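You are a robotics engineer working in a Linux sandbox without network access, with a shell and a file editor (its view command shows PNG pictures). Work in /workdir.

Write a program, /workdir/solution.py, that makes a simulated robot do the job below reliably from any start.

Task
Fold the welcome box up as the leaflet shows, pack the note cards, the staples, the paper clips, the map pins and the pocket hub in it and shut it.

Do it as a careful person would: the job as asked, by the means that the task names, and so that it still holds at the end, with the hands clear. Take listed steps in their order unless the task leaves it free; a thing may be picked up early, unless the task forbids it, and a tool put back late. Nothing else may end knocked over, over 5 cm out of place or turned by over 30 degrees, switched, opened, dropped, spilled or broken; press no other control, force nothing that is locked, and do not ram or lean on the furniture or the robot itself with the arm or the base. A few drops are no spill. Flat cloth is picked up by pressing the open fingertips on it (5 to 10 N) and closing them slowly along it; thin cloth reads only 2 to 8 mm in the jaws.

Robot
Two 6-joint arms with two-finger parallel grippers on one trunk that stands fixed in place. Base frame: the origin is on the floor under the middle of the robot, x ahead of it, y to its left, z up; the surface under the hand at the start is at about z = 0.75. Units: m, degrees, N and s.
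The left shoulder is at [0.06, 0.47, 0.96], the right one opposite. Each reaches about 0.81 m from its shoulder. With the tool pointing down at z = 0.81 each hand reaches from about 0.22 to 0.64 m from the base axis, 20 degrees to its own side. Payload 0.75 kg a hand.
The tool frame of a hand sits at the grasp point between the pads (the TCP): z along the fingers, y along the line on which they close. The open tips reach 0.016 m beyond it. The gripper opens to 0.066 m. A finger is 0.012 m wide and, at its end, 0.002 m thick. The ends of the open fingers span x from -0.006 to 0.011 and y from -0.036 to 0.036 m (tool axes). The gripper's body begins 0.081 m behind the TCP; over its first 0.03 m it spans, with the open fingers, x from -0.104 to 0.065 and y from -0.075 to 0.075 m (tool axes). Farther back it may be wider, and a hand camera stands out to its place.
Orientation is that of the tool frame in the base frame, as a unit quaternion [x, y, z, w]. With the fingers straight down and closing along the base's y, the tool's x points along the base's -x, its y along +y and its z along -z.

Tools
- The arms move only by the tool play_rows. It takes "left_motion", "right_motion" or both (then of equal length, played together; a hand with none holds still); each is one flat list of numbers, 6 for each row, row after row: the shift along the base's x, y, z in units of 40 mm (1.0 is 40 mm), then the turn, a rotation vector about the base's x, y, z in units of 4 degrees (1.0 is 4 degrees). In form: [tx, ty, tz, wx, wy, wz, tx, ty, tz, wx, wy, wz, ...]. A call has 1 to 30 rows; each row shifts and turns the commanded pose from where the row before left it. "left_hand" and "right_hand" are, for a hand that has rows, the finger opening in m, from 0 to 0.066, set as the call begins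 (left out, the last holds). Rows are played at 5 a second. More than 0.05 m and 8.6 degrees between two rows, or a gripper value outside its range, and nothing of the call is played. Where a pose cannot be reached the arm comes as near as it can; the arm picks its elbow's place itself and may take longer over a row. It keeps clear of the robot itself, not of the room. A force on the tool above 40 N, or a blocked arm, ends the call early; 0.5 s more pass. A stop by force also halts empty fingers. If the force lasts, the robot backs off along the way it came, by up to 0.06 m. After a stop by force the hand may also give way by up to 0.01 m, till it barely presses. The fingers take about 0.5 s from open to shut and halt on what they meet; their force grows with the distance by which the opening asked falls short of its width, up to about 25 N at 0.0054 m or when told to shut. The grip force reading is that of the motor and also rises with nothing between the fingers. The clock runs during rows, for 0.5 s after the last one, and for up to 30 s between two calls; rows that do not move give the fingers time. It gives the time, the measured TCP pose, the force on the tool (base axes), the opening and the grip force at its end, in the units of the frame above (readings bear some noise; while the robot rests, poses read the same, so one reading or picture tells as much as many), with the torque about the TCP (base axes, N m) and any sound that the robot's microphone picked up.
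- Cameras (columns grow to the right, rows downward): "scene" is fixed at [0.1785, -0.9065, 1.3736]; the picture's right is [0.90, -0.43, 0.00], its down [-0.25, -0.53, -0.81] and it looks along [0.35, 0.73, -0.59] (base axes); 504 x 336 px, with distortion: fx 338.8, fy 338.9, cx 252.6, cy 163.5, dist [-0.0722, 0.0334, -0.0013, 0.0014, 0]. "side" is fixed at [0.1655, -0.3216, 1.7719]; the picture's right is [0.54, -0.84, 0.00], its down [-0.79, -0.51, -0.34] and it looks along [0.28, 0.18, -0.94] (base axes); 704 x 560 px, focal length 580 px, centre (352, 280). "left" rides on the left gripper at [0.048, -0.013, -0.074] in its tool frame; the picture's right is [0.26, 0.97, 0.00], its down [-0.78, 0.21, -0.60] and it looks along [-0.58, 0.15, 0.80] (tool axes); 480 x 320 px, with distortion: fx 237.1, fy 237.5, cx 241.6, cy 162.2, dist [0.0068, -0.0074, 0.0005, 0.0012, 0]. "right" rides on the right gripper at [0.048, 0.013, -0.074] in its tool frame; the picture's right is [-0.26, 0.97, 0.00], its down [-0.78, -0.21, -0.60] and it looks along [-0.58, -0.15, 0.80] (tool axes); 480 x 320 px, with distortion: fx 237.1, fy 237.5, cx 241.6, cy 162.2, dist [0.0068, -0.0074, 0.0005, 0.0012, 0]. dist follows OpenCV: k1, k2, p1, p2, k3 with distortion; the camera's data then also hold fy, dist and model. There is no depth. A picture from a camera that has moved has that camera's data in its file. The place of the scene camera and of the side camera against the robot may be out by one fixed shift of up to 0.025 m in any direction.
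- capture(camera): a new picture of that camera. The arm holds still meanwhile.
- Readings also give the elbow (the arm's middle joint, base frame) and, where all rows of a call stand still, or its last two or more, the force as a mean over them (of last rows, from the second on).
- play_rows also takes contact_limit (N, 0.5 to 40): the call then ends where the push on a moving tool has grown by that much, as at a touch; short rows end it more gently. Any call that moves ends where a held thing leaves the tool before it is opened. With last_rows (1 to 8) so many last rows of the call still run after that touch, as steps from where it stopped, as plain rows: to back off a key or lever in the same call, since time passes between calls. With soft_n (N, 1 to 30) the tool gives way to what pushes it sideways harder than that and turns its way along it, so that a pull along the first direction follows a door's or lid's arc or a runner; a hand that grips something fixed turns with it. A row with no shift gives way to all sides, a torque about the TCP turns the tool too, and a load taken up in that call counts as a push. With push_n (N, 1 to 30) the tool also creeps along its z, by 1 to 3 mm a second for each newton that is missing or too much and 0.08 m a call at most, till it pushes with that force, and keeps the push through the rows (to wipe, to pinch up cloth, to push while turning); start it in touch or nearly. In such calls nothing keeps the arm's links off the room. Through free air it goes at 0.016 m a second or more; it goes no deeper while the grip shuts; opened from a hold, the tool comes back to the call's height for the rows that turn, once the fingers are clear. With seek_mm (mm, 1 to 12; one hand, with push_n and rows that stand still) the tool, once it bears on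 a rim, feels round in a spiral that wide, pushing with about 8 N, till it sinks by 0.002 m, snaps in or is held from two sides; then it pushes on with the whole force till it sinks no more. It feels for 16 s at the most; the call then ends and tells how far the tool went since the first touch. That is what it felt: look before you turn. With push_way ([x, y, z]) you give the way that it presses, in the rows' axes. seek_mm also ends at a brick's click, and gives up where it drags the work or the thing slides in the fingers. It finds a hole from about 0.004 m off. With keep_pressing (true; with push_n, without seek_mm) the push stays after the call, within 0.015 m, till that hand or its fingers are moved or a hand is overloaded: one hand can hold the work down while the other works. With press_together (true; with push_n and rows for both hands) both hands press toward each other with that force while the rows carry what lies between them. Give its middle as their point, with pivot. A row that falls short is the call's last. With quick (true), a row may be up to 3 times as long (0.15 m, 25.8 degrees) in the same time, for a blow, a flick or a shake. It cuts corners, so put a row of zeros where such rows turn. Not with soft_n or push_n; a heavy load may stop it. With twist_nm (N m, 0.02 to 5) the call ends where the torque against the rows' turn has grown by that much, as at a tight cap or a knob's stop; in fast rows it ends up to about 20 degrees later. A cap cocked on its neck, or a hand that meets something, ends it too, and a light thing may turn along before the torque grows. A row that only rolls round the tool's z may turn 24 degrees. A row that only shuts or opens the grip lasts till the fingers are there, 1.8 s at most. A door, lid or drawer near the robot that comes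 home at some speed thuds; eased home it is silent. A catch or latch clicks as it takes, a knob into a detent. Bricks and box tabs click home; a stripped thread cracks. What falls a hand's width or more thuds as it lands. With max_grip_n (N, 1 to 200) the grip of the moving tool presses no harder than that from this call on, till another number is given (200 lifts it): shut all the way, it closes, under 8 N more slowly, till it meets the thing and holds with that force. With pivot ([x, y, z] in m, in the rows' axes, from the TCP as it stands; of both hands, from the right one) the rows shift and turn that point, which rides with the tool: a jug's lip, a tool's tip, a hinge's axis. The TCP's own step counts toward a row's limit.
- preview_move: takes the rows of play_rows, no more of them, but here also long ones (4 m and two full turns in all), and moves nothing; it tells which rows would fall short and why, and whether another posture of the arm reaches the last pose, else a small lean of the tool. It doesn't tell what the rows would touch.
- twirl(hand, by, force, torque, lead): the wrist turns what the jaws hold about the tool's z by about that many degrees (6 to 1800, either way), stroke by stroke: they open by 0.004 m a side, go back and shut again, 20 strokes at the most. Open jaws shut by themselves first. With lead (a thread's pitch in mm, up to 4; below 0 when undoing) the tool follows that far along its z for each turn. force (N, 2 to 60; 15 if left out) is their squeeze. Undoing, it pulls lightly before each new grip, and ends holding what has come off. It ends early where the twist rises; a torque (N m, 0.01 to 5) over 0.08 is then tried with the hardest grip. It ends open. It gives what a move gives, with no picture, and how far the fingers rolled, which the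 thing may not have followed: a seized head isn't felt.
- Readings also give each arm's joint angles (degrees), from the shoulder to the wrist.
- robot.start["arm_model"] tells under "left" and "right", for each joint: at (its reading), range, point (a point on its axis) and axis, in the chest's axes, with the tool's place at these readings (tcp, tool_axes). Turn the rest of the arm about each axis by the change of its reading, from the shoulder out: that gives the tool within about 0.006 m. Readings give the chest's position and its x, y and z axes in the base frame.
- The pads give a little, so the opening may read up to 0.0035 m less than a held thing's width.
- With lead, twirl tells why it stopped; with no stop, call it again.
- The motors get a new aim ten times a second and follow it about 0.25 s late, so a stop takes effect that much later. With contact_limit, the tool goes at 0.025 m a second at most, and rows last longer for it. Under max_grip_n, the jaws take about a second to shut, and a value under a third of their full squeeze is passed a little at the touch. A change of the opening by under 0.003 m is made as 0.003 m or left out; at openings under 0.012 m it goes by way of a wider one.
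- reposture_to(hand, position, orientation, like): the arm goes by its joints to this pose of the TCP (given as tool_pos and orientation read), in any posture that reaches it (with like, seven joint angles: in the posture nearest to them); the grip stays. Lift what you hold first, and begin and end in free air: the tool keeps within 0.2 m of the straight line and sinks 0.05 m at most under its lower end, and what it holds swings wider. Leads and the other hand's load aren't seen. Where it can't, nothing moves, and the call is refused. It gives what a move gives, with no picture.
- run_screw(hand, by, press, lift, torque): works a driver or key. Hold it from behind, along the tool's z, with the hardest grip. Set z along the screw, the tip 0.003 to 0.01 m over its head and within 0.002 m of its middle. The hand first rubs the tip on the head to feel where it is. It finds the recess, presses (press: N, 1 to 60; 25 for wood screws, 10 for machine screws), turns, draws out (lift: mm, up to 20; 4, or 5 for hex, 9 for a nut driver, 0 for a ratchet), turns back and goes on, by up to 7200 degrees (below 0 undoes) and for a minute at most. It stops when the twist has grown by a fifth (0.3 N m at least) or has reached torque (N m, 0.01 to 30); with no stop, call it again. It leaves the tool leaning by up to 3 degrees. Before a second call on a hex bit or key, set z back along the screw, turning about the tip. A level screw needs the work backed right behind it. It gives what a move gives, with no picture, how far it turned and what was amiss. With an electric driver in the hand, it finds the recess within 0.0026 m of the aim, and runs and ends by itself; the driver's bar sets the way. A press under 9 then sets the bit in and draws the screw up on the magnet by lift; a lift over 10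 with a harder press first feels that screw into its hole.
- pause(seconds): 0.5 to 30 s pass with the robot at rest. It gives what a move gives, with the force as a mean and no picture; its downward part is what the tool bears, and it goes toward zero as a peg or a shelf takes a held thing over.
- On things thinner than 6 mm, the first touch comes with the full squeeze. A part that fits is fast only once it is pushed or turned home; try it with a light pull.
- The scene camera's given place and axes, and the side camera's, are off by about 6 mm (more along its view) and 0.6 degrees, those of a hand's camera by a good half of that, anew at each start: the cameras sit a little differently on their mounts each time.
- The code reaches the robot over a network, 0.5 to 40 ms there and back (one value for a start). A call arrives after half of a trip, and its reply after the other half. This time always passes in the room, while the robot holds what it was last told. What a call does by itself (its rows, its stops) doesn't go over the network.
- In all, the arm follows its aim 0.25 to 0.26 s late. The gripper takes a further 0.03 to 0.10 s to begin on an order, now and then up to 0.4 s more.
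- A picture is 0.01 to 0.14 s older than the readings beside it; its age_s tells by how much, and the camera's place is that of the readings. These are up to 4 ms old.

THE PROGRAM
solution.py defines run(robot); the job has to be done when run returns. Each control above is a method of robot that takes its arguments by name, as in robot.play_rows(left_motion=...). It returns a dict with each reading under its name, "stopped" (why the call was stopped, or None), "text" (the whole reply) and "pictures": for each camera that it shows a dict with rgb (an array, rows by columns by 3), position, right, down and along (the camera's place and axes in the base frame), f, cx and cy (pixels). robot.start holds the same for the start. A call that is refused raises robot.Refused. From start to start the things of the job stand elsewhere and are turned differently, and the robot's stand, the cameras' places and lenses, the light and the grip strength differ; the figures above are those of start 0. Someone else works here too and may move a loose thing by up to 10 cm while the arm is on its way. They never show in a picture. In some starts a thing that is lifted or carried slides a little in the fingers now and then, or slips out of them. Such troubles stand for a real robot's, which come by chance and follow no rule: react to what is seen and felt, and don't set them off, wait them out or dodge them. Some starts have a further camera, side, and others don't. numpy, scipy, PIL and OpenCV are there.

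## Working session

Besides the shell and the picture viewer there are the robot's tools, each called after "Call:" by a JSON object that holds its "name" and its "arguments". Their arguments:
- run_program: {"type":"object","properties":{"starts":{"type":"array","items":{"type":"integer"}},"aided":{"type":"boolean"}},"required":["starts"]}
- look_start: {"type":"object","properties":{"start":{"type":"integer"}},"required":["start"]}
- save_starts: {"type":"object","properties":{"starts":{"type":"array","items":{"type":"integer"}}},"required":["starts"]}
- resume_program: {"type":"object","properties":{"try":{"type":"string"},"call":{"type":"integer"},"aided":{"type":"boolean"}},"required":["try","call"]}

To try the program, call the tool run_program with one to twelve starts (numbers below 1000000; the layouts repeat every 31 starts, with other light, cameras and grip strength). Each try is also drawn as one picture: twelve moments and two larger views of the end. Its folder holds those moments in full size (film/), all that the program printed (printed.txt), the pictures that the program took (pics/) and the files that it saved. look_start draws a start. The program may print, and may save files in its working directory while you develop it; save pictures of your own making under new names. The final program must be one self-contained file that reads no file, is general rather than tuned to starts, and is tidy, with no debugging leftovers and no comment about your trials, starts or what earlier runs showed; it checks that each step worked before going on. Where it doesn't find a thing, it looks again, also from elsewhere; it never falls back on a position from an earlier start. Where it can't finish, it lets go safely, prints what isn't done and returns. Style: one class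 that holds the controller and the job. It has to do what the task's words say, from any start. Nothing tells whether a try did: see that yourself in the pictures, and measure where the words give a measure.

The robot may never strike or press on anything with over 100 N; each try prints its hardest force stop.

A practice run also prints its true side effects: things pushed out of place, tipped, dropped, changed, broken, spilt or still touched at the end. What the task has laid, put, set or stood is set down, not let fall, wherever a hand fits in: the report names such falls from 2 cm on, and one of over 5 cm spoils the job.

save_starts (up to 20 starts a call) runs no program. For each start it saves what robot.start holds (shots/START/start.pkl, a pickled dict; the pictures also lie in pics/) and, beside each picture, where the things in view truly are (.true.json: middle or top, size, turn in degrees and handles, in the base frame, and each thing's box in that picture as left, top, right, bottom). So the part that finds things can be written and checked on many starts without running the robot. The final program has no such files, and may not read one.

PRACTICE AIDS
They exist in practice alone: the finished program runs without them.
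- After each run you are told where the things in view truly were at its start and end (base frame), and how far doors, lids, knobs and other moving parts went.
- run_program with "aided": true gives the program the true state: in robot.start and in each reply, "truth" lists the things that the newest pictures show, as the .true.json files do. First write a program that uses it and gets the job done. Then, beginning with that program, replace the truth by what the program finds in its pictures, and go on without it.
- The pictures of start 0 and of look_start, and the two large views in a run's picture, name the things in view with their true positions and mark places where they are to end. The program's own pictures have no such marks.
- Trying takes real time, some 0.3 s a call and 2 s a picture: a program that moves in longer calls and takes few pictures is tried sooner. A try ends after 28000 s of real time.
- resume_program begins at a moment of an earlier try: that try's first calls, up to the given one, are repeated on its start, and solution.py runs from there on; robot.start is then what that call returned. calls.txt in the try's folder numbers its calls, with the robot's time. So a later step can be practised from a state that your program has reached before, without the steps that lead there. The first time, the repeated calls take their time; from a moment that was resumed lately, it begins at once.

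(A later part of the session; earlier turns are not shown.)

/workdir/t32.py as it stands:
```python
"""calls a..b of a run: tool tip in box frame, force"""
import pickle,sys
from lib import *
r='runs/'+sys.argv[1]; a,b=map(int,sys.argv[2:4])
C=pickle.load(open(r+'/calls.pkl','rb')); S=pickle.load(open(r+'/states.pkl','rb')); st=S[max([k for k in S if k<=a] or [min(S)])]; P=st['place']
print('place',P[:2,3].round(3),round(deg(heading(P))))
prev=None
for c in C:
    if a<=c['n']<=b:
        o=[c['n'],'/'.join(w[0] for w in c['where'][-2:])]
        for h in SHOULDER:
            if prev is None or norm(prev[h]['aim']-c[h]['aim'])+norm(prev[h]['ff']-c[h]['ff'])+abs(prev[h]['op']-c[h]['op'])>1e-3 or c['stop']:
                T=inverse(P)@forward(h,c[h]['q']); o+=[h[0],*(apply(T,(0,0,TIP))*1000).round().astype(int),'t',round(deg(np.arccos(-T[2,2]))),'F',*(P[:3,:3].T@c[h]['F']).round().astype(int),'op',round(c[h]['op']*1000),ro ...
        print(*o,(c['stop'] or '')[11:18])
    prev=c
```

```bash
cd /workdir && python3 t32.py 121_start139 206 222 | cut -c1-170; python3 t32.py 121_start139 260 274 | cut -c1-170; grep -n "def stroke" -A62 p/4job.py
```

```text
place [ 0.421 -0.116] 164
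206 stroke/press r 115 0 3 t 0 F 1 -1 6 op 66 0 | 
207 stroke/press r 115 0 3 t 0 F 0 -1 22 op 66 0 | 
208 fold/stroke r 113 0 3 t 0 F 1 3 22 op 60 9 | 
209 stroke/await_jaws 
210 stroke/roll r 111 0 8 t 10 F 4 3 22 op 58 9 | 
211 stroke/roll r 108 0 12 t 20 F 6 2 24 op 54 8 | 
212 stroke/roll r 108 0 15 t 28 F 7 5 25 op 49 8 | 
213 stroke/roll r 105 0 17 t 35 F 9 4 26 op 46 8 | 
214 stroke/roll r 97 0 18 t 43 F 5 0 12 op 42 4 | 
215 stroke/roll l 231 -496 211 t 10 F 0 0 -1 op 66 0 | r 96 1 17 t 43 F -1 0 6 op 39 0 | row 1 (
216 stroke/roll r 95 1 16 t 44 F 9 8 28 op 36 0 | 
217 stroke/roll l 231 -497 210 t 10 F 1 -1 0 op 66 0 | r 95 1 17 t 47 F -1 1 5 op 39 0 | row 2 (
218 fold/stroke l 231 -497 210 t 10 F 0 0 -1 op 66 0 | r 95 0 17 t 47 F -2 -1 5 op 39 0 | 
219 fold/stroke r 96 0 20 t 47 F -1 -2 13 op 46 0 | 
220 fold/stroke r 103 -1 19 t 35 F 0 -1 11 op 57 2 | 
221 fold/stroke r 109 -1 16 t 23 F -1 -3 9 op 65 0 | 
222 fold/stroke r 112 -2 2 t 1 F -1 -3 6 op 66 0 | 
place [ 0.417 -0.115] 163
260 fold/stroke r 94 0 3 t 0 F 1 1 7 op 66 0 | 
261 stroke/press r 94 0 3 t 0 F 2 2 13 op 66 0 | 
262 stroke/press r 94 0 3 t 0 F 0 2 21 op 66 0 | 
263 stroke/await_jaws 
264 stroke/roll r 84 1 9 t 18 F 5 7 23 op 41 0 | 
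265 stroke/roll r 78 1 14 t 36 F 5 6 20 op 36 0 | 
266 stroke/roll r 73 1 14 t 49 F 6 5 19 op 30 0 | 
267 stroke/roll l 235 -494 210 t 10 F 1 0 0 op 66 0 | r 71 0 11 t 49 F 0 0 0 op 22 16 | row 4 (
268 stroke/roll l 235 -494 210 t 10 F 1 1 0 op 66 0 | r 70 0 14 t 50 F 1 0 0 op 27 5 | row 1 (
269 fold/stroke l 235 -494 210 t 10 F 0 0 -1 op 66 0 | r 71 0 14 t 50 F 3 3 0 op 21 15 | row 1 (
270 fold/stroke r 70 0 13 t 49 F 4 4 2 op 22 17 | 
271 fold/stroke r 71 0 14 t 49 F -1 -2 11 op 29 0 | 
272 fold/stroke r 76 -1 15 t 37 F -1 -1 10 op 38 0 | 
273 fold/stroke r 82 -1 14 t 25 F -1 -3 9 op 51 0 | 
274 fold/stroke r 90 -3 3 t 1 F -2 -4 9 op 66 0 | 
165:    def stroke(self, way, angle, length, goal):
166-        """One finger pins the card inside the crease; the other takes the panel by its edge and rolls it over."""
167-        hand, fresh, slides, reach = way.hand, angle < 8, angle > 52, length * np.cos(rad(angle))
168-        pin = min(1.1 * length, WIDE - reach - 0.009) if slides else min(0.019, WIDE - reach - 0.0045)
169-        span = min(WIDE, pin + max(0, reach) + 0.009)
170-        most = deg(np.arcsin(min(0.766, 0.73 * length / pin))) if slides else min(50, goal - angle - 7)
171-        bite = jaw_gap(length, pin, angle, 0)
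172-        least = min(jaw_gap(length, pin, goal, most) - 0.001, length - 0.004)
173-        load = 17 if slides else 21
174-
175-        def stance(opening, tilt, z=0.0):
176-            return self.stance(way, pin + 0.002 * fresh, opening, tilt, z)
177-
178-        def on_table(opening, tilt, gap=-0.003, z=0.0):
179-            return self.stance(way, opening - reach - gap, opening, tilt, z + max(0, -BOARD - opening * rad(tilt)))
180-
181-        def roll():
182-            down, extra, usual = load, 0, np.clip(self.reading[hand + "_ft_force"][2], load, load + 3)
183-            for shares in np.split(np.linspace(0, 1, 25) ** 0.85, (5, 10, 14, 18, 22)):
184-                tilts = most * np.minimum(1, shares / (0.6 if slides else 1))
185-                stiff = fresh and tilts[0] < 30  # a fresh crease resists most as it gives, and more when hurried
186-                span, grip = self.opening(hand), dict(max_grip_n=11 - tilts[-1] / 10 if length > 0.05 else 12 if stiff else 10)
187-                if tilts[0]:
188-                    down = np.clip(down + 0.8 * (usual + extra - self.reading[hand + "_ft_force"][2]), 12, load)
189-                extra = 3 * (stiff and length < 0.05)
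190-                if slides:  # it tilts before it shuts, so that the finger pushes high up on the panel
191-                    bend = np.interp(shares[-1], (0, 0.6, 1), (min(84, angle + 12), min(goal, most + 80), goal))
192-                    asked = max(least, jaw_gap(length, pin, bend, tilts[-1]) - 0.0015)
193-                    grip = dict(opening=asked, max_grip_n=18 if shares[-1] < 1 else 200)
194-                spans = np.linspace(span, asked + 0.002 if slides else span - 0.002, len(tilts))
195-                self.move(hand, *map(stance, spans, tilts), spin=5 if stiff else 30,
196-                          force=(0, 0, -down - extra) - way.frame[:3, 0] * (5 if stiff else 0 if slides else tilts[-1] / 20), **grip)
197-                self.note(hand, f"tilt {tilts[-1]:.0f}")
198-                if fresh and self.reading[hand + "_grasp_force"] < 1.5 and self.opening(hand) < length - 0.002:
199-                    return  # the edge has slipped off the finger
200-            self.wait(7)
201-
202-        if fresh:  # the jaws are to bite just as the outer fingertip leaves the table
203-            self.travel(hand, on_table(span, -4.2, 0.004, 0.025), 0.8, opening=span, max_grip_n=200)
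204-            self.move(hand, on_table(span, -4.2, 0.004, 0.005), speed=0.06)
205-            self.move(hand, on_table(span, -4.2, 0.004, -0.001), on_table(span, -4.2), speed=0.012)
206-            self.press(hand, load + 2)
207-            self.move(hand, *map(on_table, np.linspace(span, bite, 4)[1:], (-3.4, -2.2, -1)), opening=max(least, bite - 0.02), max_grip_n=10)
208-        else:
209-            self.travel(hand, stance(span, 0, 0.012 + length * np.sin(rad(angle))), 0.8, opening=span, max_grip_n=200)
210-            self.move(hand, stance(span, 0, 0.004), speed=0.06)
211-            self.move(hand, stance(span, 0), speed=0.02)
212-            self.press(hand, load + 1)
213-            if not slides:
214-                self.move(hand, stance(bite, 0), speed=0.007, opening=max(least, bite - 0.02), max_grip_n=10)
215-        self.await_jaws(hand)
216-        self.note(hand, f"closed pin {pin:.3f}")
217-        with suppress(Trouble):  # a stop only ends the stroke early
218-            roll()
219-        x, _, z = way.frame[:3, :3].T @ self.aim(hand)[:3, 2]
220-        self.stay(hand, force=0.5 * self.arm[hand].force)
221-        for tilts in np.split(deg(abs(np.arctan2(x, -z))) * np.r_[1, np.linspace(1, 0, 9)], (2, 4, 6)):
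222-            span = min(WIDE, self.opening(hand) + 0.006 / np.sin(rad(tilts[-1] + 1)))
223-            self.move(hand, *[stance(span, t) for t in tilts], spin=40, opening=span, max_grip_n=200, force=(0, 0, -7))
224-        self.let_go(hand, 0.055)
225-
226-    @staticmethod
227-    def turned(way, angle, lift=0.0):
```

Call:
{"name": "run_program", "arguments": {"starts": [170,171,174,177,178,180,181,183,185,190,194,197], "aided": true}}

```text
start 170: the program ran to its end; ended at 2010 s after 989 calls; force stops 0; side effects: none; picture: runs/122_start170/film.png
truly, at the start (base frame, m): welcome box middle [0.349, -0.087, 0.751], turned -179.0 degrees; note cards middle [0.477, 0.352, 0.763], turned -9.0 degrees; welcome box inside top [0.349, -0.089, 0.753], turned -179.0 degrees; staples middle [0.431, 0.274, 0.762], turned 76.0 degrees; paper clips middle [0.496, 0.262, 0.764], turned 81.0 degrees; map pins middle [0.407, 0.18, 0.764], turned 74.0 degrees; pocket hub middle [0.474, 0.167, 0.762], turned 80.0 degrees; goods tray middle [0.456, 0.256, 0.754], turned -12.0 degrees; welcome box front wall middle [0.347, 0.019, 0.751], turned to -0.0 degrees (shut 90.0, open 0.0); welcome box wall top middle [0.346, 0.046, 0.751], turned to -0.0 degrees (shut 90.0, open 0.0); welcome box back wall middle [0.351, -0.193, 0.751], turned to -0.0 degrees (shut 90.0, open 0.0); welcome box right side middle [0.223, -0.09, 0.751], turned to 0.0 degrees (shut 90.0, open 0.0); welcome box left side middle [0.474, -0.085, 0.751], turned to 0.0 degrees (shut 90.0, open 0.0); welcome box inner wall middle [0.345, 0.073, 0.751], turned to -0.0 degrees (shut 90.0, open 0.0); welcome box right front ear middle [0.221, 0.018, 0.751], turned to -0.0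 degrees (shut 90.0, open 0.0); welcome box left front ear middle [0.472, 0.023, 0.751], turned to -0.0 degrees (shut 90.0, open 0.0)
truly, at the end (base frame, m): welcome box middle [0.378, 0.0, 0.751], turned 167.0 degrees; note cards middle [0.372, -0.006, 0.762], turned -105.0 degrees; welcome box inside top [0.377, -0.002, 0.753], turned 167.0 degrees; staples middle [0.327, 0.037, 0.761], turned 75.0 degrees; paper clips middle [0.437, 0.014, 0.763], turned 79.0 degrees; map pins middle [0.314, -0.027, 0.763], turned 77.0 degrees; pocket hub middle [0.421, -0.053, 0.761], turned 76.0 degrees; goods tray middle [0.456, 0.256, 0.754], turned -12.0 degrees; welcome box right front ear middle [0.326, 0.093, 0.775], turned to 89.6 degrees (shut 90.0, open 0.0); welcome box wall top middle [0.395, 0.077, 0.799], turned to 92.3 degrees (shut 90.0, open 0.0); welcome box front wall middle [0.396, 0.08, 0.776], turned to 89.4 degrees (shut 90.0, open 0.0); welcome box back wall middle [0.359, -0.08, 0.776], turned to 87.4 degrees (shut 90.0, open 0.0); welcome box inner wall middle [0.395, 0.073, 0.776], turned to 86.9 degrees (shut 90.0, open 0.0); welcome box left back ear middle [0.432, -0.093, 0.775], turned to 90.0 degrees (shut 90.0, open 0.0); welcome box lid flap middle [0.394, 0.069, 0.78], turned to 87.2 degrees (shut 90.0, open 0.0); welcome box right back ear middle [0.288, -0.059, 0.775], turned to 90.0 degrees (shut 90.0, open 0.0)
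truly, parts that move: welcome box front wall turns from 90 (shut) to 0 (open) degrees: -0 at the start, -3 to 90.8 on the way, 89.4 at the end; welcome box wall top turns from 90 (shut) to 0 (open) degrees: -0 at the start, -0 to 98.8 on the way, 92.3 at the end; welcome box back wall turns from 90 (shut) to 0 (open) degrees: -0 at the start, -1.6 to 90.6 on the way, 87.4 at the end; welcome box right side turns from 90 (shut) to 0 (open) degrees: 0 at the start, 0 to 161 on the way, 91.6 at the end; welcome box left side turns from 90 (shut) to 0 (open) degrees: 0 at the start, -0.1 to 153.8 on the way, 91.5 at the end; welcome box inner wall turns from 90 (shut) to 0 (open) degrees: -0 at the start, -1 to 110.2 on the way, 86.9 at the end; welcome box right front ear turns from 90 (shut) to 0 (open) degrees: -0 at the start, -78.4 to 147.7 on the way, 89.6 at the end; welcome box left front ear turns from 90 (shut) to 0 (open) degrees: -0 at the start, -55.8 to 147.7 on the way, 89.6 at the end

start 171: the program ran to its end; ended at 2008 s after 976 calls; force stops 0; side effects: none; picture: runs/122_start171/film.png
truly, at the start (base frame, m): welcome box middle [0.389, -0.136, 0.751], turned 178.0 degrees; note cards middle [0.575, 0.111, 0.763], turned -161.0 degrees; welcome box inside top [0.389, -0.137, 0.753], turned 178.0 degrees; staples middle [0.579, 0.202, 0.762], turned -76.0 degrees; paper clips middle [0.516, 0.182, 0.764], turned -71.0 degrees; map pins middle [0.556, 0.296, 0.764], turned -78.0 degrees; pocket hub middle [0.491, 0.275, 0.762], turned -72.0 degrees; welcome box right side middle [0.264, -0.132, 0.751], turned to 0.0 degrees (shut 90.0, open 0.0); welcome box front wall middle [0.392, -0.03, 0.751], turned to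 -0.0 degrees (shut 90.0, open 0.0); welcome box right front ear middle [0.267, -0.025, 0.751], turned to -0.0 degrees (shut 90.0, open 0.0); welcome box wall top middle [0.393, -0.003, 0.751], turned to -0.0 degrees (shut 90.0, open 0.0); welcome box inner wall middle [0.394, 0.024, 0.751], turned to -0.0 degrees (shut 90.0, open 0.0); welcome box back wall middle [0.386, -0.241, 0.751], turned to -0.0 degrees (shut 90.0, open 0.0); welcome box right back ear middle [0.261, -0.237, 0.751], turned to 0.0 degrees (shut 90.0, open 0.0); welcome box left side middle [0.515, -0.139, 0.751], turned to 0.0 degrees (shut 90.0, open 0.0); welcome box left front ear middle [0.518, -0.032, 0.751], turned to -0.0 degrees (shut 90.0, open 0.0)
truly, at the end (base frame, m): welcome box middle [0.381, -0.037, 0.751], turned -176.0 degrees; note cards middle [0.38, -0.042, 0.762], turned 93.0 degrees; staples middle [0.323, -0.018, 0.761], turned -87.0 degrees; paper clips middle [0.432, -0.003, 0.763], turned -86.0 degrees; map pins middle [0.334, -0.085, 0.763], turned -86.0 degrees; pocket hub middle [0.44, -0.07, 0.761], turned -86.0 degrees; welcome box right back ear middle [0.313, -0.12, 0.775], turned to 90.1 degrees (shut 90.0, open 0.0); welcome box back wall middle [0.387, -0.12, 0.776], turned to 87.1 degrees (shut 90.0, open 0.0); goods tray middle [0.551, 0.205, 0.754], turned -164.0 degrees; welcome box left back ear middle [0.46, -0.11, 0.775], turned to 89.9 degrees (shut 90.0, open 0.0); welcome box wall top middle [0.376, 0.041, 0.799], turned to 93.5 degrees (shut 90.0, open 0.0); welcome box lid middle [0.382, -0.045, 0.805], turned to 88.9 degrees (shut 90.0, open 0.0); welcome box front wall middle [0.376, 0.045, 0.776], turned to 89.4 degrees (shut 90.0, open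 0.0); welcome box right lid wing middle [0.285, -0.047, 0.787], turned to 90.4 degrees (shut 90.0, open 0.0); welcome box lid flap middle [0.376, 0.033, 0.791], turned to 89.7 degrees (shut 90.0, open 0.0); welcome box inner wall middle [0.376, 0.037, 0.776], turned to 85.6 degrees (shut 90.0, open 0.0)
truly, parts that move: welcome box right side turns from 90 (shut) to 0 (open) degrees: 0 at the start, 0 to 156.7 on the way, 91.6 at the end; welcome box front wall turns from 90 (shut) to 0 (open) degrees: -0 at the start, -3 to 90.9 on the way, 89.4 at the end; welcome box right front ear turns from 90 (shut) to 0 (open) degrees: -0 at the start, -67.1 to 147.9 on the way, 89.6 at the end; welcome box wall top turns from 90 (shut) to 0 (open) degrees: -0 at the start, -0.1 to 98.9 on the way, 93.5 at the end; welcome box inner wall turns from 90 (shut) to 0 (open) degrees: -0 at the start, -0 to 109.5 on the way, 85.6 at the end; welcome box back wall turns from 90 (shut) to 0 (open) degrees: -0 at the start, -1.1 to 90.6 on the way, 87.1 at the end; welcome box right back ear turns from 90 (shut) to 0 (open) degrees: 0 at the start, -67.1 to 155.3 on the way, 90.1 at the end; welcome box left side turns from 90 (shut) to 0 (open) degrees: 0 at the start, 0 to 156.7 on the way, 91.5 at the end

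start 174: the program ran to its end; ended at 2218 s after 1054 calls; force stops 0; side effects: none; picture: runs/122_start174/film.png
truly, at the start (base frame, m): welcome box middle [0.393, -0.211, 0.751], turned -173.0 degrees; note cards middle [0.71, 0.206, 0.763], turned -55.0 degrees; welcome box inside top [0.393, -0.212, 0.753], turned -173.0 degrees; staples middle [0.622, 0.185, 0.762], turned 30.0 degrees; paper clips middle [0.658, 0.13, 0.764], turned 35.0 degrees; map pins middle [0.537, 0.138, 0.764], turned 28.0 degrees; pocket hub middle [0.574, 0.081, 0.762], turned 34.0 degrees; welcome box front wall middle [0.381, -0.105, 0.751], turned to -0.0 degrees (shut 90.0, open 0.0); welcome box wall top middle [0.377, -0.078, 0.751], turned to -0.0 degrees (shut 90.0, open 0.0); welcome box right front ear middle [0.256, -0.118, 0.751], turned to -0.0 degrees (shut 90.0, open 0.0); welcome box inner wall middle [0.374, -0.052, 0.751], turned to -0.0 degrees (shut 90.0, open 0.0); welcome box right side middle [0.268, -0.225, 0.751], turned to 0.0 degrees (shut 90.0, open 0.0); welcome box left front ear middle [0.505, -0.089, 0.751], turned to -0.0 degrees (shut 90.0, open 0.0); welcome box left side middle [0.518, -0.196, 0.751], turned to 0.0 degrees (shut 90.0, open 0.0); welcome box back wall middle [0.405, -0.316, 0.751], turned to -0.0 degrees (shut 90.0, open 0.0); welcome box right back ear middle [0.28, -0.33, 0.751], turned to 0.0 degrees (shut 90.0, open 0.0)
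truly, at the end (base frame, m): welcome box middle [0.405, -0.02, 0.751], turned -167.0 degrees; note cards middle [0.408, -0.03, 0.762], turned -78.0 degrees; welcome box inside top [0.405, -0.022, 0.753], turned -167.0 degrees; staples middle [0.344, -0.004, 0.761], turned -77.0 degrees; paper clips middle [0.451, 0.014, 0.763], turned -78.0 degrees; map pins middle [0.36, -0.073, 0.763], turned -78.0 degrees; pocket hub middle [0.642, 0.164, 0.762], turned 48.0 degrees; welcome box lid flap middle [0.457, -0.256, 0.893], turned to 53.9 degrees (shut 90.0, open 0.0); welcome box right lid wing middle [0.348, -0.209, 0.843], turned to 91.7 degrees (shut 90.0, open 0.0); welcome box lid middle [0.444, -0.197, 0.827], turned to -0.2 degrees (shut 90.0, open 0.0); welcome box left lid wing middle [0.535, -0.168, 0.843], turned to 96.1 degrees (shut 90.0, open 0.0); welcome box right back ear middle [0.349, -0.112, 0.775], turned to 90.6 degrees (shut 90.0, open 0.0); welcome box back wall middle [0.426, -0.119, 0.766], turned to 37.3 degrees (shut 90.0, open 0.0); box leaflet middle [0.688, -0.361, 0.883], turned -95.0 degrees; welcome box wall top middle [0.387, 0.056, 0.799], turned to 94.8 degrees (shut 90.0, open 0.0); welcome box front wall middle [0.387, 0.06, 0.776], turned to 89.3 degrees (shut 90.0, open 0.0)
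truly, parts that move: welcome box front wall turns from 90 (shut) to 0 (open) degrees: -0 at the start, -4.5 to 91.3 on the way, 89.3 at the end; welcome box wall top turns from 90 (shut) to 0 (open) degrees: -0 at the start, -0.1 to 99.2 on the way, 94.8 at the end; welcome box right front ear turns from 90 (shut) to 0 (open) degrees: -0 at the start, -76.3 to -0 on the way, -70.9 at the end; welcome box inner wall turns from 90 (shut) to 0 (open) degrees: -0 at the start, -1 to 110 on the way, 84.4 at the end; welcome box right side turns from 90 (shut) to 0 (open) degrees: 0 at the start, 0 to 160.1 on the way, 91.4 at the end; welcome box left front ear turns from 90 (shut) to 0 (open) degrees: -0 at the start, -56.2 to 147.3 on the way, 89.6 at the end; welcome box left side turns from 90 (shut) to 0 (open) degrees: 0 at the start, 0 to 153.8 on the way, 91.5 at the end; welcome box back wall turns from 90 (shut) to 0 (open) degrees: -0 at the start, -0.9 to 84.5 on the way, 37.3 at the end
Not done: packing the pocket hub, shutting the lid; a finger came down on the pocket hub.

start 177: the program ran to its end; ended at 2243 s after 1104 calls; force stops 1, the hardest at 40 N; side effects: none; picture: runs/122_start177/film.png
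truly, at the start (base frame, m): welcome box middle [0.484, -0.189, 0.751], turned 180.0 degrees; note cards middle [0.609, 0.23, 0.763], turned -52.0 degrees; welcome box inside top [0.484, -0.19, 0.753], turned 180.0 degrees; staples middle [0.522, 0.203, 0.762], turned 33.0 degrees; paper clips middle [0.562, 0.15, 0.764], turned 38.0 degrees; map pins middle [0.441, 0.15, 0.764], turned 31.0 degrees; pocket hub middle [0.482, 0.096, 0.762], turned 37.0 degrees; welcome box right front ear middle [0.359, -0.08, 0.751], turned to -0.0 degrees (shut 90.0, open 0.0); welcome box right side middle [0.359, -0.188, 0.751], turned to 0.0 degrees (shut 90.0, open 0.0); welcome box front wall middle [0.485, -0.083, 0.751], turned to -0.0 degrees (shut 90.0, open 0.0); welcome box wall top middle [0.485, -0.055, 0.751], turned to -0.0 degrees (shut 90.0, open 0.0); welcome box inner wall middle [0.485, -0.028, 0.751], turned to -0.0 degrees (shut 90.0, open 0.0); goods tray middle [0.529, 0.173, 0.754], turned -55.0 degrees; welcome box right back ear middle [0.358, -0.293, 0.751], turned to 0.0 degrees (shut 90.0, open 0.0); welcome box back wall middle [0.484, -0.294, 0.751], turned to -0.0 degrees (shut 90.0, open 0.0); welcome box left front ear middle [0.611, -0.082, 0.751], turned to -0.0 degrees (shut 90.0, open 0.0)
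truly, at the end (base frame, m): welcome box middle [0.38, -0.092, 0.751], turned -180.0 degrees; note cards middle [0.381, -0.104, 0.762], turned -90.0 degrees; welcome box inside top [0.38, -0.093, 0.753], turned -180.0 degrees; staples middle [0.326, -0.066, 0.761], turned -91.0 degrees; paper clips middle [0.437, -0.063, 0.763], turned 88.0 degrees; map pins middle [0.33, -0.137, 0.763], turned -90.0 degrees; pocket hub middle [0.441, -0.129, 0.761], turned -90.0 degrees; welcome box back wall middle [0.38, -0.174, 0.776], turned to 87.5 degrees (shut 90.0, open 0.0); welcome box right back ear middle [0.306, -0.17, 0.775], turned to 90.5 degrees (shut 90.0, open 0.0); welcome box left back ear middle [0.454, -0.169, 0.775], turned to 91.0 degrees (shut 90.0, open 0.0); welcome box lid middle [0.38, -0.099, 0.799], turned to 92.8 degrees (shut 90.0, open 0.0); welcome box right lid wing middle [0.285, -0.096, 0.781], turned to 95.7 degrees (shut 90.0, open 0.0); welcome box right side middle [0.279, -0.092, 0.776], turned to 91.6 degrees (shut 90.0, open 0.0); goods tray middle [0.535, 0.167, 0.754], turned -55.0 degrees; welcome box left lid wing middle [0.475, -0.096, 0.781], turned to 95.8 degrees (shut 90.0, open 0.0); welcome box left side middle [0.481, -0.092, 0.776], turned to 90.0 degrees (shut 90.0, open 0.0)
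truly, parts that move: welcome box right front ear turns from 90 (shut) to 0 (open) degrees: -0 at the start, -43.4 to 148.2 on the way, 89.6 at the end; welcome box right side turns from 90 (shut) to 0 (open) degrees: 0 at the start, 0 to 150.1 on the way, 91.6 at the end; welcome box front wall turns from 90 (shut) to 0 (open) degrees: -0 at the start, -1.8 to 90.6 on the way, 89.4 at the end; welcome box wall top turns from 90 (shut) to 0 (open) degrees: -0 at the start, -0.1 to 98.5 on the way, 89.8 at the end; welcome box inner wall turns from 90 (shut) to 0 (open) degrees: -0 at the start, -0 to 109.1 on the way, 89.4 at the end; welcome box right back ear turns from 90 (shut) to 0 (open) degrees: 0 at the start, -43.4 to 152.5 on the way, 90.5 at the end; welcome box back wall turns from 90 (shut) to 0 (open) degrees: -0 at the start, -1.3 to 90.6 on the way, 87.5 at the end; welcome box left front ear turns from 90 (shut) to 0 (open) degrees: -0 at the start, -51.3 to 147.5 on the way, 89.6 at the end

start 178: the program ran to its end; ended at 1980 s after 970 calls; force stops 0; side effects: none; picture: runs/122_start178/film.png
truly, at the start (base frame, m): welcome box middle [0.477, -0.179, 0.751], turned 155.0 degrees; note cards middle [0.661, 0.174, 0.763], turned -80.0 degrees; welcome box inside top [0.476, -0.181, 0.753], turned 155.0 degrees; staples middle [0.572, 0.192, 0.762], turned 5.0 degrees; paper clips middle [0.582, 0.126, 0.764], turned 10.0 degrees; map pins middle [0.476, 0.184, 0.764], turned 3.0 degrees; pocket hub middle [0.485, 0.117, 0.762], turned 9.0 degrees; goods tray middle [0.564, 0.162, 0.754], turned -83.0 degrees; welcome box right side middle [0.363, -0.126, 0.751], turned to 0.0 degrees (shut 90.0, open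 0.0); welcome box right front ear middle [0.408, -0.029, 0.751], turned to -0.0 degrees (shut 90.0, open 0.0); welcome box right back ear middle [0.319, -0.222, 0.751], turned to 0.0 degrees (shut 90.0, open 0.0); welcome box front wall middle [0.522, -0.083, 0.751], turned to -0.0 degrees (shut 90.0, open 0.0); welcome box wall top middle [0.533, -0.058, 0.751], turned to -0.0 degrees (shut 90.0, open 0.0); welcome box right lid wing middle [0.284, -0.321, 0.751], turned to 0.0 degrees (shut 90.0, open 0.0); welcome box back wall middle [0.433, -0.275, 0.751], turned to -0.0 degrees (shut 90.0, open 0.0); welcome box inner wall middle [0.544, -0.034, 0.751], turned to -0.0 degrees (shut 90.0, open 0.0)
truly, at the end (base frame, m): welcome box middle [0.366, -0.032, 0.751], turned -174.0 degrees; note cards middle [0.366, -0.041, 0.762], turned -84.0 degrees; welcome box inside top [0.367, -0.034, 0.753], turned -174.0 degrees; staples middle [0.309, -0.01, 0.761], turned -85.0 degrees; paper clips middle [0.416, -0.001, 0.763], turned -85.0 degrees; map pins middle [0.317, -0.077, 0.763], turned -85.0 degrees; pocket hub middle [0.427, -0.064, 0.761], turned -84.0 degrees; welcome box right back ear middle [0.301, -0.117, 0.775], turned to 90.6 degrees (shut 90.0, open 0.0); welcome box back wall middle [0.375, -0.114, 0.776], turned to 87.5 degrees (shut 90.0, open 0.0); welcome box left back ear middle [0.448, -0.102, 0.775], turned to 90.8 degrees (shut 90.0, open 0.0); goods tray middle [0.565, 0.17, 0.754], turned -85.0 degrees; welcome box wall top middle [0.359, 0.046, 0.799], turned to 91.0 degrees (shut 90.0, open 0.0); welcome box front wall middle [0.358, 0.05, 0.776], turned to 89.4 degrees (shut 90.0, open 0.0); welcome box inner wall middle [0.359,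 0.042, 0.776], turned to 88.1 degrees (shut 90.0, open 0.0); welcome box lid middle [0.367, -0.039, 0.8], turned to 92.4 degrees (shut 90.0, open 0.0); welcome box left front ear middle [0.431, 0.053, 0.775], turned to 89.6 degrees (shut 90.0, open 0.0)
truly, parts that move: welcome box right side turns from 90 (shut) to 0 (open) degrees: 0 at the start, 0 to 147.3 on the way, 91.6 at the end; welcome box right front ear turns from 90 (shut) to 0 (open) degrees: -0 at the start, -32.9 to 147.1 on the way, 89.6 at the end; welcome box right back ear turns from 90 (shut) to 0 (open) degrees: 0 at the start, -32.9 to 154 on the way, 90.6 at the end; welcome box front wall turns from 90 (shut) to 0 (open) degrees: -0 at the start, -2.7 to 90.6 on the way, 89.4 at the end; welcome box wall top turns from 90 (shut) to 0 (open) degrees: -0 at the start, -0.1 to 98 on the way, 91 at the end; welcome box right lid wing turns from 90 (shut) to 0 (open) degrees: 0 at the start, 0 to 163.2 on the way, 95.9 at the end; welcome box back wall turns from 90 (shut) to 0 (open) degrees: -0 at the start, -0.6 to 90.6 on the way, 87.5 at the end; welcome box inner wall turns from 90 (shut) to 0 (open) degrees: -0 at the start, -1 to 109.4 on the way, 88.1 at the end

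start 180: the program ran to its end; ended at 1945 s after 921 calls; force stops 0; side effects: none; picture: runs/122_start180/film.png
truly, at the start (base frame, m): welcome box middle [0.4, -0.269, 0.751], turned -165.0 degrees; note cards middle [0.551, 0.028, 0.763], turned -113.0 degrees; welcome box inside top [0.401, -0.271, 0.753], turned -165.0 degrees; staples middle [0.487, 0.091, 0.762], turned -28.0 degrees; paper clips middle [0.459, 0.031, 0.764], turned -23.0 degrees; map pins middle [0.401, 0.138, 0.764], turned -30.0 degrees; pocket hub middle [0.373, 0.076, 0.762], turned -24.0 degrees; welcome box inner wall middle [0.36, -0.115, 0.751], turned to -0.0 degrees (shut 90.0, open 0.0); welcome box wall top middle [0.367, -0.141, 0.751], turned to -0.0 degrees (shut 90.0, open 0.0); goods tray middle [0.463, 0.072, 0.754], turned -116.0 degrees; welcome box front wall middle [0.374, -0.167, 0.751], turned to -0.0 degrees (shut 90.0, open 0.0); welcome box right front ear middle [0.252, -0.197, 0.751], turned to -0.0 degrees (shut 90.0, open 0.0); welcome box left front ear middle [0.495, -0.134, 0.751], turned to -0.0 degrees (shut 90.0, open 0.0); welcome box right side middle [0.279, -0.301, 0.751], turned to 0.0 degrees (shut 90.0, open 0.0); welcome box left side middle [0.522, -0.238, 0.751], turned to 0.0 degrees (shut 90.0, open 0.0); welcome box back wall middle [0.427, -0.372, 0.751], turned to -0.0 degrees (shut 90.0, open 0.0)
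truly, at the end (base frame, m): welcome box middle [0.342, -0.103, 0.751], turned 179.0 degrees; note cards middle [0.343, -0.114, 0.762], turned -92.0 degrees; welcome box inside top [0.342, -0.104, 0.753], turned 179.0 degrees; staples middle [0.284, -0.08, 0.761], turned -91.0 degrees; paper clips middle [0.396, -0.076, 0.763], turned -90.0 degrees; map pins middle [0.284, -0.148, 0.763], turned -89.0 degrees; pocket hub middle [0.396, -0.146, 0.761], turned -90.0 degrees; welcome box back wall middle [0.341, -0.185, 0.776], turned to 87.6 degrees (shut 90.0, open 0.0); welcome box right back ear middle [0.267, -0.18, 0.775], turned to 89.5 degrees (shut 90.0, open 0.0); welcome box left back ear middle [0.415, -0.182, 0.775], turned to 89.5 degrees (shut 90.0, open 0.0); welcome box lid middle [0.342, -0.11, 0.796], turned to 94.9 degrees (shut 90.0, open 0.0); welcome box right lid wing middle [0.247, -0.106, 0.778], turned to 95.9 degrees (shut 90.0, open 0.0); welcome box left lid wing middle [0.438, -0.109, 0.778], turned to 93.6 degrees (shut 90.0, open 0.0); welcome box right side middle [0.241, -0.101, 0.776], turned to 91.5 degrees (shut 90.0, open 0.0); welcome box left side middle [0.443, -0.104, 0.776], turned to 91.6 degrees (shut 90.0, open 0.0); goods tray middle [0.463, 0.072, 0.754], turned -116.0 degrees
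truly, parts that move: welcome box inner wall turns from 90 (shut) to 0 (open) degrees: -0 at the start, -1.1 to 110.5 on the way, 87.5 at the end; welcome box wall top turns from 90 (shut) to 0 (open) degrees: -0 at the start, -0.1 to 98.9 on the way, 91.6 at the end; welcome box front wall turns from 90 (shut) to 0 (open) degrees: -0 at the start, -3.2 to 90.8 on the way, 89.4 at the end; welcome box right front ear turns from 90 (shut) to 0 (open) degrees: -0 at the start, -73.7 to 147.8 on the way, 89.6 at the end; welcome box left front ear turns from 90 (shut) to 0 (open) degrees: -0 at the start, -68.2 to 147.6 on the way, 89.6 at the end; welcome box right side turns from 90 (shut) to 0 (open) degrees: 0 at the start, 0 to 160.9 on the way, 91.5 at the end; welcome box left side turns from 90 (shut) to 0 (open) degrees: 0 at the start, 0 to 157 on the way, 91.6 at the end; welcome box back wall turns from 90 (shut) to 0 (open) degrees: -0 at the start, -1.1 to 90.6 on the way, 87.6 at the end

start 181: the program ran to its end; ended at 2178 s after 1021 calls; force stops 0; side effects: kit tray was pushed out of place; picture: runs/122_start181/film.png
truly, at the start (base frame, m): welcome box middle [0.417, -0.141, 0.751], turned 164.0 degrees; note cards middle [0.497, 0.24, 0.763], turned -95.0 degrees; welcome box inside top [0.416, -0.143, 0.753], turned 164.0 degrees; staples middle [0.416, 0.28, 0.762], turned -10.0 degrees; paper clips middle [0.408, 0.214, 0.764], turned -5.0 degrees; map pins middle [0.32, 0.298, 0.764], turned -12.0 degrees; pocket hub middle [0.313, 0.23, 0.762], turned -6.0 degrees; goods tray middle [0.4, 0.254, 0.754], turned -98.0 degrees; welcome box right front ear middle [0.325, -0.004, 0.751], turned to -0.0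 degrees (shut 90.0, open 0.0); welcome box right side middle [0.296, -0.107, 0.751], turned to 0.0 degrees (shut 90.0, open 0.0); welcome box front wall middle [0.445, -0.039, 0.751], turned to -0.0 degrees (shut 90.0, open 0.0); welcome box wall top middle [0.453, -0.013, 0.751], turned to -0.0 degrees (shut 90.0, open 0.0); welcome box inner wall middle [0.46, 0.013, 0.751], turned to -0.0 degrees (shut 90.0, open 0.0); welcome box right back ear middle [0.268, -0.208, 0.751], turned to 0.0 degrees (shut 90.0, open 0.0); welcome box back wall middle [0.388, -0.243, 0.751], turned to -0.0 degrees (shut 90.0, open 0.0); welcome box left front ear middle [0.567, -0.071, 0.751], turned to -0.0 degrees (shut 90.0, open 0.0)
truly, at the end (base frame, m): welcome box middle [0.33, 0.215, 0.751], turned -179.0 degrees; note cards middle [0.323, 0.204, 0.762], turned -90.0 degrees; welcome box inside top [0.33, 0.213, 0.753], turned -179.0 degrees; staples middle [0.272, 0.237, 0.761], turned -90.0 degrees; paper clips middle [0.384, 0.238, 0.763], turned -86.0 degrees; map pins middle [0.272, 0.173, 0.763], turned -88.0 degrees; pocket hub middle [0.386, 0.178, 0.761], turned 93.0 degrees; welcome box wall top middle [0.329, 0.293, 0.8], turned to 89.6 degrees (shut 90.0, open 0.0); welcome box front wall middle [0.329, 0.297, 0.776], turned to 89.4 degrees (shut 90.0, open 0.0); welcome box inner wall middle [0.329, 0.289, 0.776], turned to 89.5 degrees (shut 90.0, open 0.0); goods tray middle [0.382, 0.384, 0.754], turned -89.0 degrees; welcome box right front ear middle [0.256, 0.292, 0.776], turned to 89.6 degrees (shut 90.0, open 0.0); welcome box left front ear middle [0.401, 0.294, 0.775], turned to 89.6 degrees (shut 90.0, open 0.0); welcome box right side middle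 [0.228, 0.213, 0.776], turned to 89.2 degrees (shut 90.0, open 0.0); welcome box left side middle [0.431, 0.216, 0.776], turned to 90.5 degrees (shut 90.0, open 0.0); welcome box right back ear middle [0.256, 0.136, 0.776], turned to 91.0 degrees (shut 90.0, open 0.0)
truly, parts that move: welcome box right front ear turns from 90 (shut) to 0 (open) degrees: -0 at the start, -46.1 to 147 on the way, 89.6 at the end; welcome box right side turns from 90 (shut) to 0 (open) degrees: 0 at the start, 0 to 151 on the way, 89.2 at the end; welcome box front wall turns from 90 (shut) to 0 (open) degrees: -0 at the start, -2.2 to 90.8 on the way, 89.4 at the end; welcome box wall top turns from 90 (shut) to 0 (open) degrees: -0 at the start, -0.1 to 98.4 on the way, 89.6 at the end; welcome box inner wall turns from 90 (shut) to 0 (open) degrees: -0 at the start, -0.9 to 109.5 on the way, 89.5 at the end; welcome box right back ear turns from 90 (shut) to 0 (open) degrees: 0 at the start, -46 to 154 on the way, 91 at the end; welcome box back wall turns from 90 (shut) to 0 (open) degrees: -0 at the start, -1 to 90.8 on the way, 41.8 at the end; welcome box left front ear turns from 90 (shut) to 0 (open) degrees: -0 at the start, -50 to 147.5 on the way, 89.6 at the end
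Not done: shutting the lid; something is in the right hand's way.

start 183: the program ran to its end; ended at 2023 s after 1001 calls; force stops 0; side effects: none; picture: runs/122_start183/film.png
truly, at the start (base frame, m): welcome box middle [0.367, -0.155, 0.751], turned -177.0 degrees; note cards middle [0.34, 0.145, 0.763], turned 82.0 degrees; welcome box inside top [0.367, -0.157, 0.753], turned -177.0 degrees; staples middle [0.419, 0.102, 0.762], turned 167.0 degrees; paper clips middle [0.429, 0.167, 0.764], turned 172.0 degrees; map pins middle [0.514, 0.08, 0.764], turned 165.0 degrees; pocket hub middle [0.524, 0.148, 0.762], turned 171.0 degrees; goods tray middle [0.436, 0.127, 0.754], turned 79.0 degrees; welcome box inner wall middle [0.359, 0.004, 0.751], turned to -0.0 degrees (shut 90.0, open 0.0); welcome box wall top middle [0.361, -0.022, 0.751], turned to -0.0 degrees (shut 90.0, open 0.0); welcome box right front ear middle [0.236, -0.054, 0.751], turned to -0.0 degrees (shut 90.0, open 0.0); welcome box front wall middle [0.362, -0.05, 0.751], turned to -0.0 degrees (shut 90.0, open 0.0); welcome box right side middle [0.241, -0.161, 0.751], turned to 0.0 degrees (shut 90.0, open 0.0); welcome box left front ear middle [0.487, -0.042, 0.751], turned to -0.0 degrees (shut 90.0, open 0.0); welcome box right back ear middle [0.246, -0.266, 0.751], turned to 0.0 degrees (shut 90.0, open 0.0); welcome box back wall middle [0.372, -0.261, 0.751], turned to -0.0 degrees (shut 90.0, open 0.0)
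truly, at the end (base frame, m): welcome box middle [0.345, -0.046, 0.751], turned 177.0 degrees; note cards middle [0.341, -0.052, 0.762], turned 86.0 degrees; welcome box inside top [0.345, -0.048, 0.753], turned 177.0 degrees; staples middle [0.289, -0.018, 0.761], turned 86.0 degrees; paper clips middle [0.401, -0.022, 0.763], turned -92.0 degrees; map pins middle [0.286, -0.081, 0.763], turned 89.0 degrees; pocket hub middle [0.398, -0.088, 0.761], turned 87.0 degrees; welcome box back wall middle [0.34, -0.129, 0.776], turned to 87.3 degrees (shut 90.0, open 0.0); welcome box left back ear middle [0.415, -0.129, 0.775], turned to 89.4 degrees (shut 90.0, open 0.0); welcome box right back ear middle [0.267, -0.12, 0.775], turned to 90.0 degrees (shut 90.0, open 0.0); goods tray middle [0.436, 0.124, 0.754], turned 80.0 degrees; welcome box lid middle [0.345, -0.053, 0.801], turned to 91.3 degrees (shut 90.0, open 0.0); welcome box left lid wing middle [0.44, -0.056, 0.783], turned to 94.8 degrees (shut 90.0, open 0.0); welcome box right lid wing middle [0.249, -0.044, 0.783], turned to 91.9 degrees (shut 90.0, open 0.0); welcome box wall top middle [0.35, 0.032, 0.8], turned to 89.8 degrees (shut 90.0, open 0.0); welcome box left side middle [0.447, -0.052, 0.776], turned to 90.0 degrees (shut 90.0, open 0.0)
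truly, parts that move: welcome box inner wall turns from 90 (shut) to 0 (open) degrees: -0 at the start, -1 to 109.9 on the way, 89.3 at the end; welcome box wall top turns from 90 (shut) to 0 (open) degrees: -0 at the start, -0.1 to 98.4 on the way, 89.8 at the end; welcome box right front ear turns from 90 (shut) to 0 (open) degrees: -0 at the start, -27.9 to 147.1 on the way, 89.6 at the end; welcome box front wall turns from 90 (shut) to 0 (open) degrees: -0 at the start, -3.4 to 90.6 on the way, 89.4 at the end; welcome box right side turns from 90 (shut) to 0 (open) degrees: 0 at the start, 0 to 146.7 on the way, 91.6 at the end; welcome box left front ear turns from 90 (shut) to 0 (open) degrees: -0 at the start, -49.8 to 147.8 on the way, 89.6 at the end; welcome box right back ear turns from 90 (shut) to 0 (open) degrees: 0 at the start, -27.9 to 153.7 on the way, 90 at the end; welcome box back wall turns from 90 (shut) to 0 (open) degrees: -0 at the start, -0.7 to 90.6 on the way, 87.3 at the end

start 185: the program ran to its end; ended at 2033 s after 981 calls; force stops 0; side effects: none; picture: runs/122_start185/film.png
truly, at the start (base frame, m): welcome box middle [0.332, -0.072, 0.751], turned 180.0 degrees; note cards middle [0.534, 0.36, 0.763], turned -50.0 degrees; welcome box inside top [0.332, -0.074, 0.753], turned 180.0 degrees; staples middle [0.448, 0.331, 0.762], turned 35.0 degrees; paper clips middle [0.49, 0.279, 0.764], turned 40.0 degrees; map pins middle [0.368, 0.275, 0.764], turned 33.0 degrees; pocket hub middle [0.411, 0.222, 0.762], turned 39.0 degrees; welcome box front wall middle [0.332, 0.034, 0.751], turned to -0.0 degrees (shut 90.0, open 0.0); welcome box wall top middle [0.332, 0.061, 0.751], turned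 to -0.0 degrees (shut 90.0, open 0.0); welcome box inner wall middle [0.332, 0.088, 0.751], turned to -0.0 degrees (shut 90.0, open 0.0); welcome box left front ear middle [0.458, 0.035, 0.751], turned to -0.0 degrees (shut 90.0, open 0.0); welcome box left side middle [0.458, -0.072, 0.751], turned to 0.0 degrees (shut 90.0, open 0.0); welcome box right front ear middle [0.206, 0.036, 0.751], turned to -0.0 degrees (shut 90.0, open 0.0); welcome box right side middle [0.206, -0.072, 0.751], turned to 0.0 degrees (shut 90.0, open 0.0); goods tray middle [0.455, 0.301, 0.754], turned -53.0 degrees; welcome box back wall middle [0.332, -0.178, 0.751], turned to -0.0 degrees (shut 90.0, open 0.0)
truly, at the end (base frame, m): welcome box middle [0.418, 0.001, 0.751], turned -171.0 degrees; note cards middle [0.415, -0.004, 0.762], turned -80.0 degrees; welcome box inside top [0.418, -0.001, 0.753], turned -171.0 degrees; staples middle [0.358, 0.018, 0.761], turned -81.0 degrees; paper clips middle [0.47, 0.032, 0.763], turned 103.0 degrees; map pins middle [0.37, -0.048, 0.763], turned 98.0 degrees; pocket hub middle [0.479, -0.031, 0.761], turned 98.0 degrees; goods tray middle [0.455, 0.301, 0.754], turned -53.0 degrees; welcome box right back ear middle [0.358, -0.088, 0.775], turned to 90.7 degrees (shut 90.0, open 0.0); welcome box wall top middle [0.405, 0.078, 0.799], turned to 91.2 degrees (shut 90.0, open 0.0); welcome box front wall middle [0.404, 0.082, 0.776], turned to 89.4 degrees (shut 90.0, open 0.0); welcome box back wall middle [0.431, -0.081, 0.776], turned to 87.4 degrees (shut 90.0, open 0.0); welcome box inner wall middle [0.406, 0.075, 0.776], turned to 87.9 degrees (shut 90.0, open 0.0); welcome box right front ear middle [0.334, 0.067, 0.775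], turned to 89.6 degrees (shut 90.0, open 0.0); welcome box lid flap middle [0.406, 0.07, 0.779], turned to 86.9 degrees (shut 90.0, open 0.0); welcome box left back ear middle [0.504, -0.064, 0.775], turned to 90.5 degrees (shut 90.0, open 0.0)
truly, parts that move: welcome box front wall turns from 90 (shut) to 0 (open) degrees: -0 at the start, -2.7 to 90.9 on the way, 89.4 at the end; welcome box wall top turns from 90 (shut) to 0 (open) degrees: -0 at the start, -0.1 to 99 on the way, 91.2 at the end; welcome box inner wall turns from 90 (shut) to 0 (open) degrees: -0 at the start, -0.8 to 108.8 on the way, 87.9 at the end; welcome box left front ear turns from 90 (shut) to 0 (open) degrees: -0 at the start, -63.6 to 147.6 on the way, 89.6 at the end; welcome box left side turns from 90 (shut) to 0 (open) degrees: 0 at the start, 0 to 155.3 on the way, 91.5 at the end; welcome box right front ear turns from 90 (shut) to 0 (open) degrees: -0 at the start, -63.4 to 148 on the way, 89.6 at the end; welcome box right side turns from 90 (shut) to 0 (open) degrees: 0 at the start, 0 to 156.1 on the way, 91.6 at the end; welcome box back wall turns from 90 (shut) to 0 (open) degrees: -0 at the start, -1.9 to 90.6 on the way, 87.4 at the end

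start 190: the program ran to its end; ended at 1911 s after 917 calls; force stops 0; side effects: none; picture: runs/122_start190/film.png
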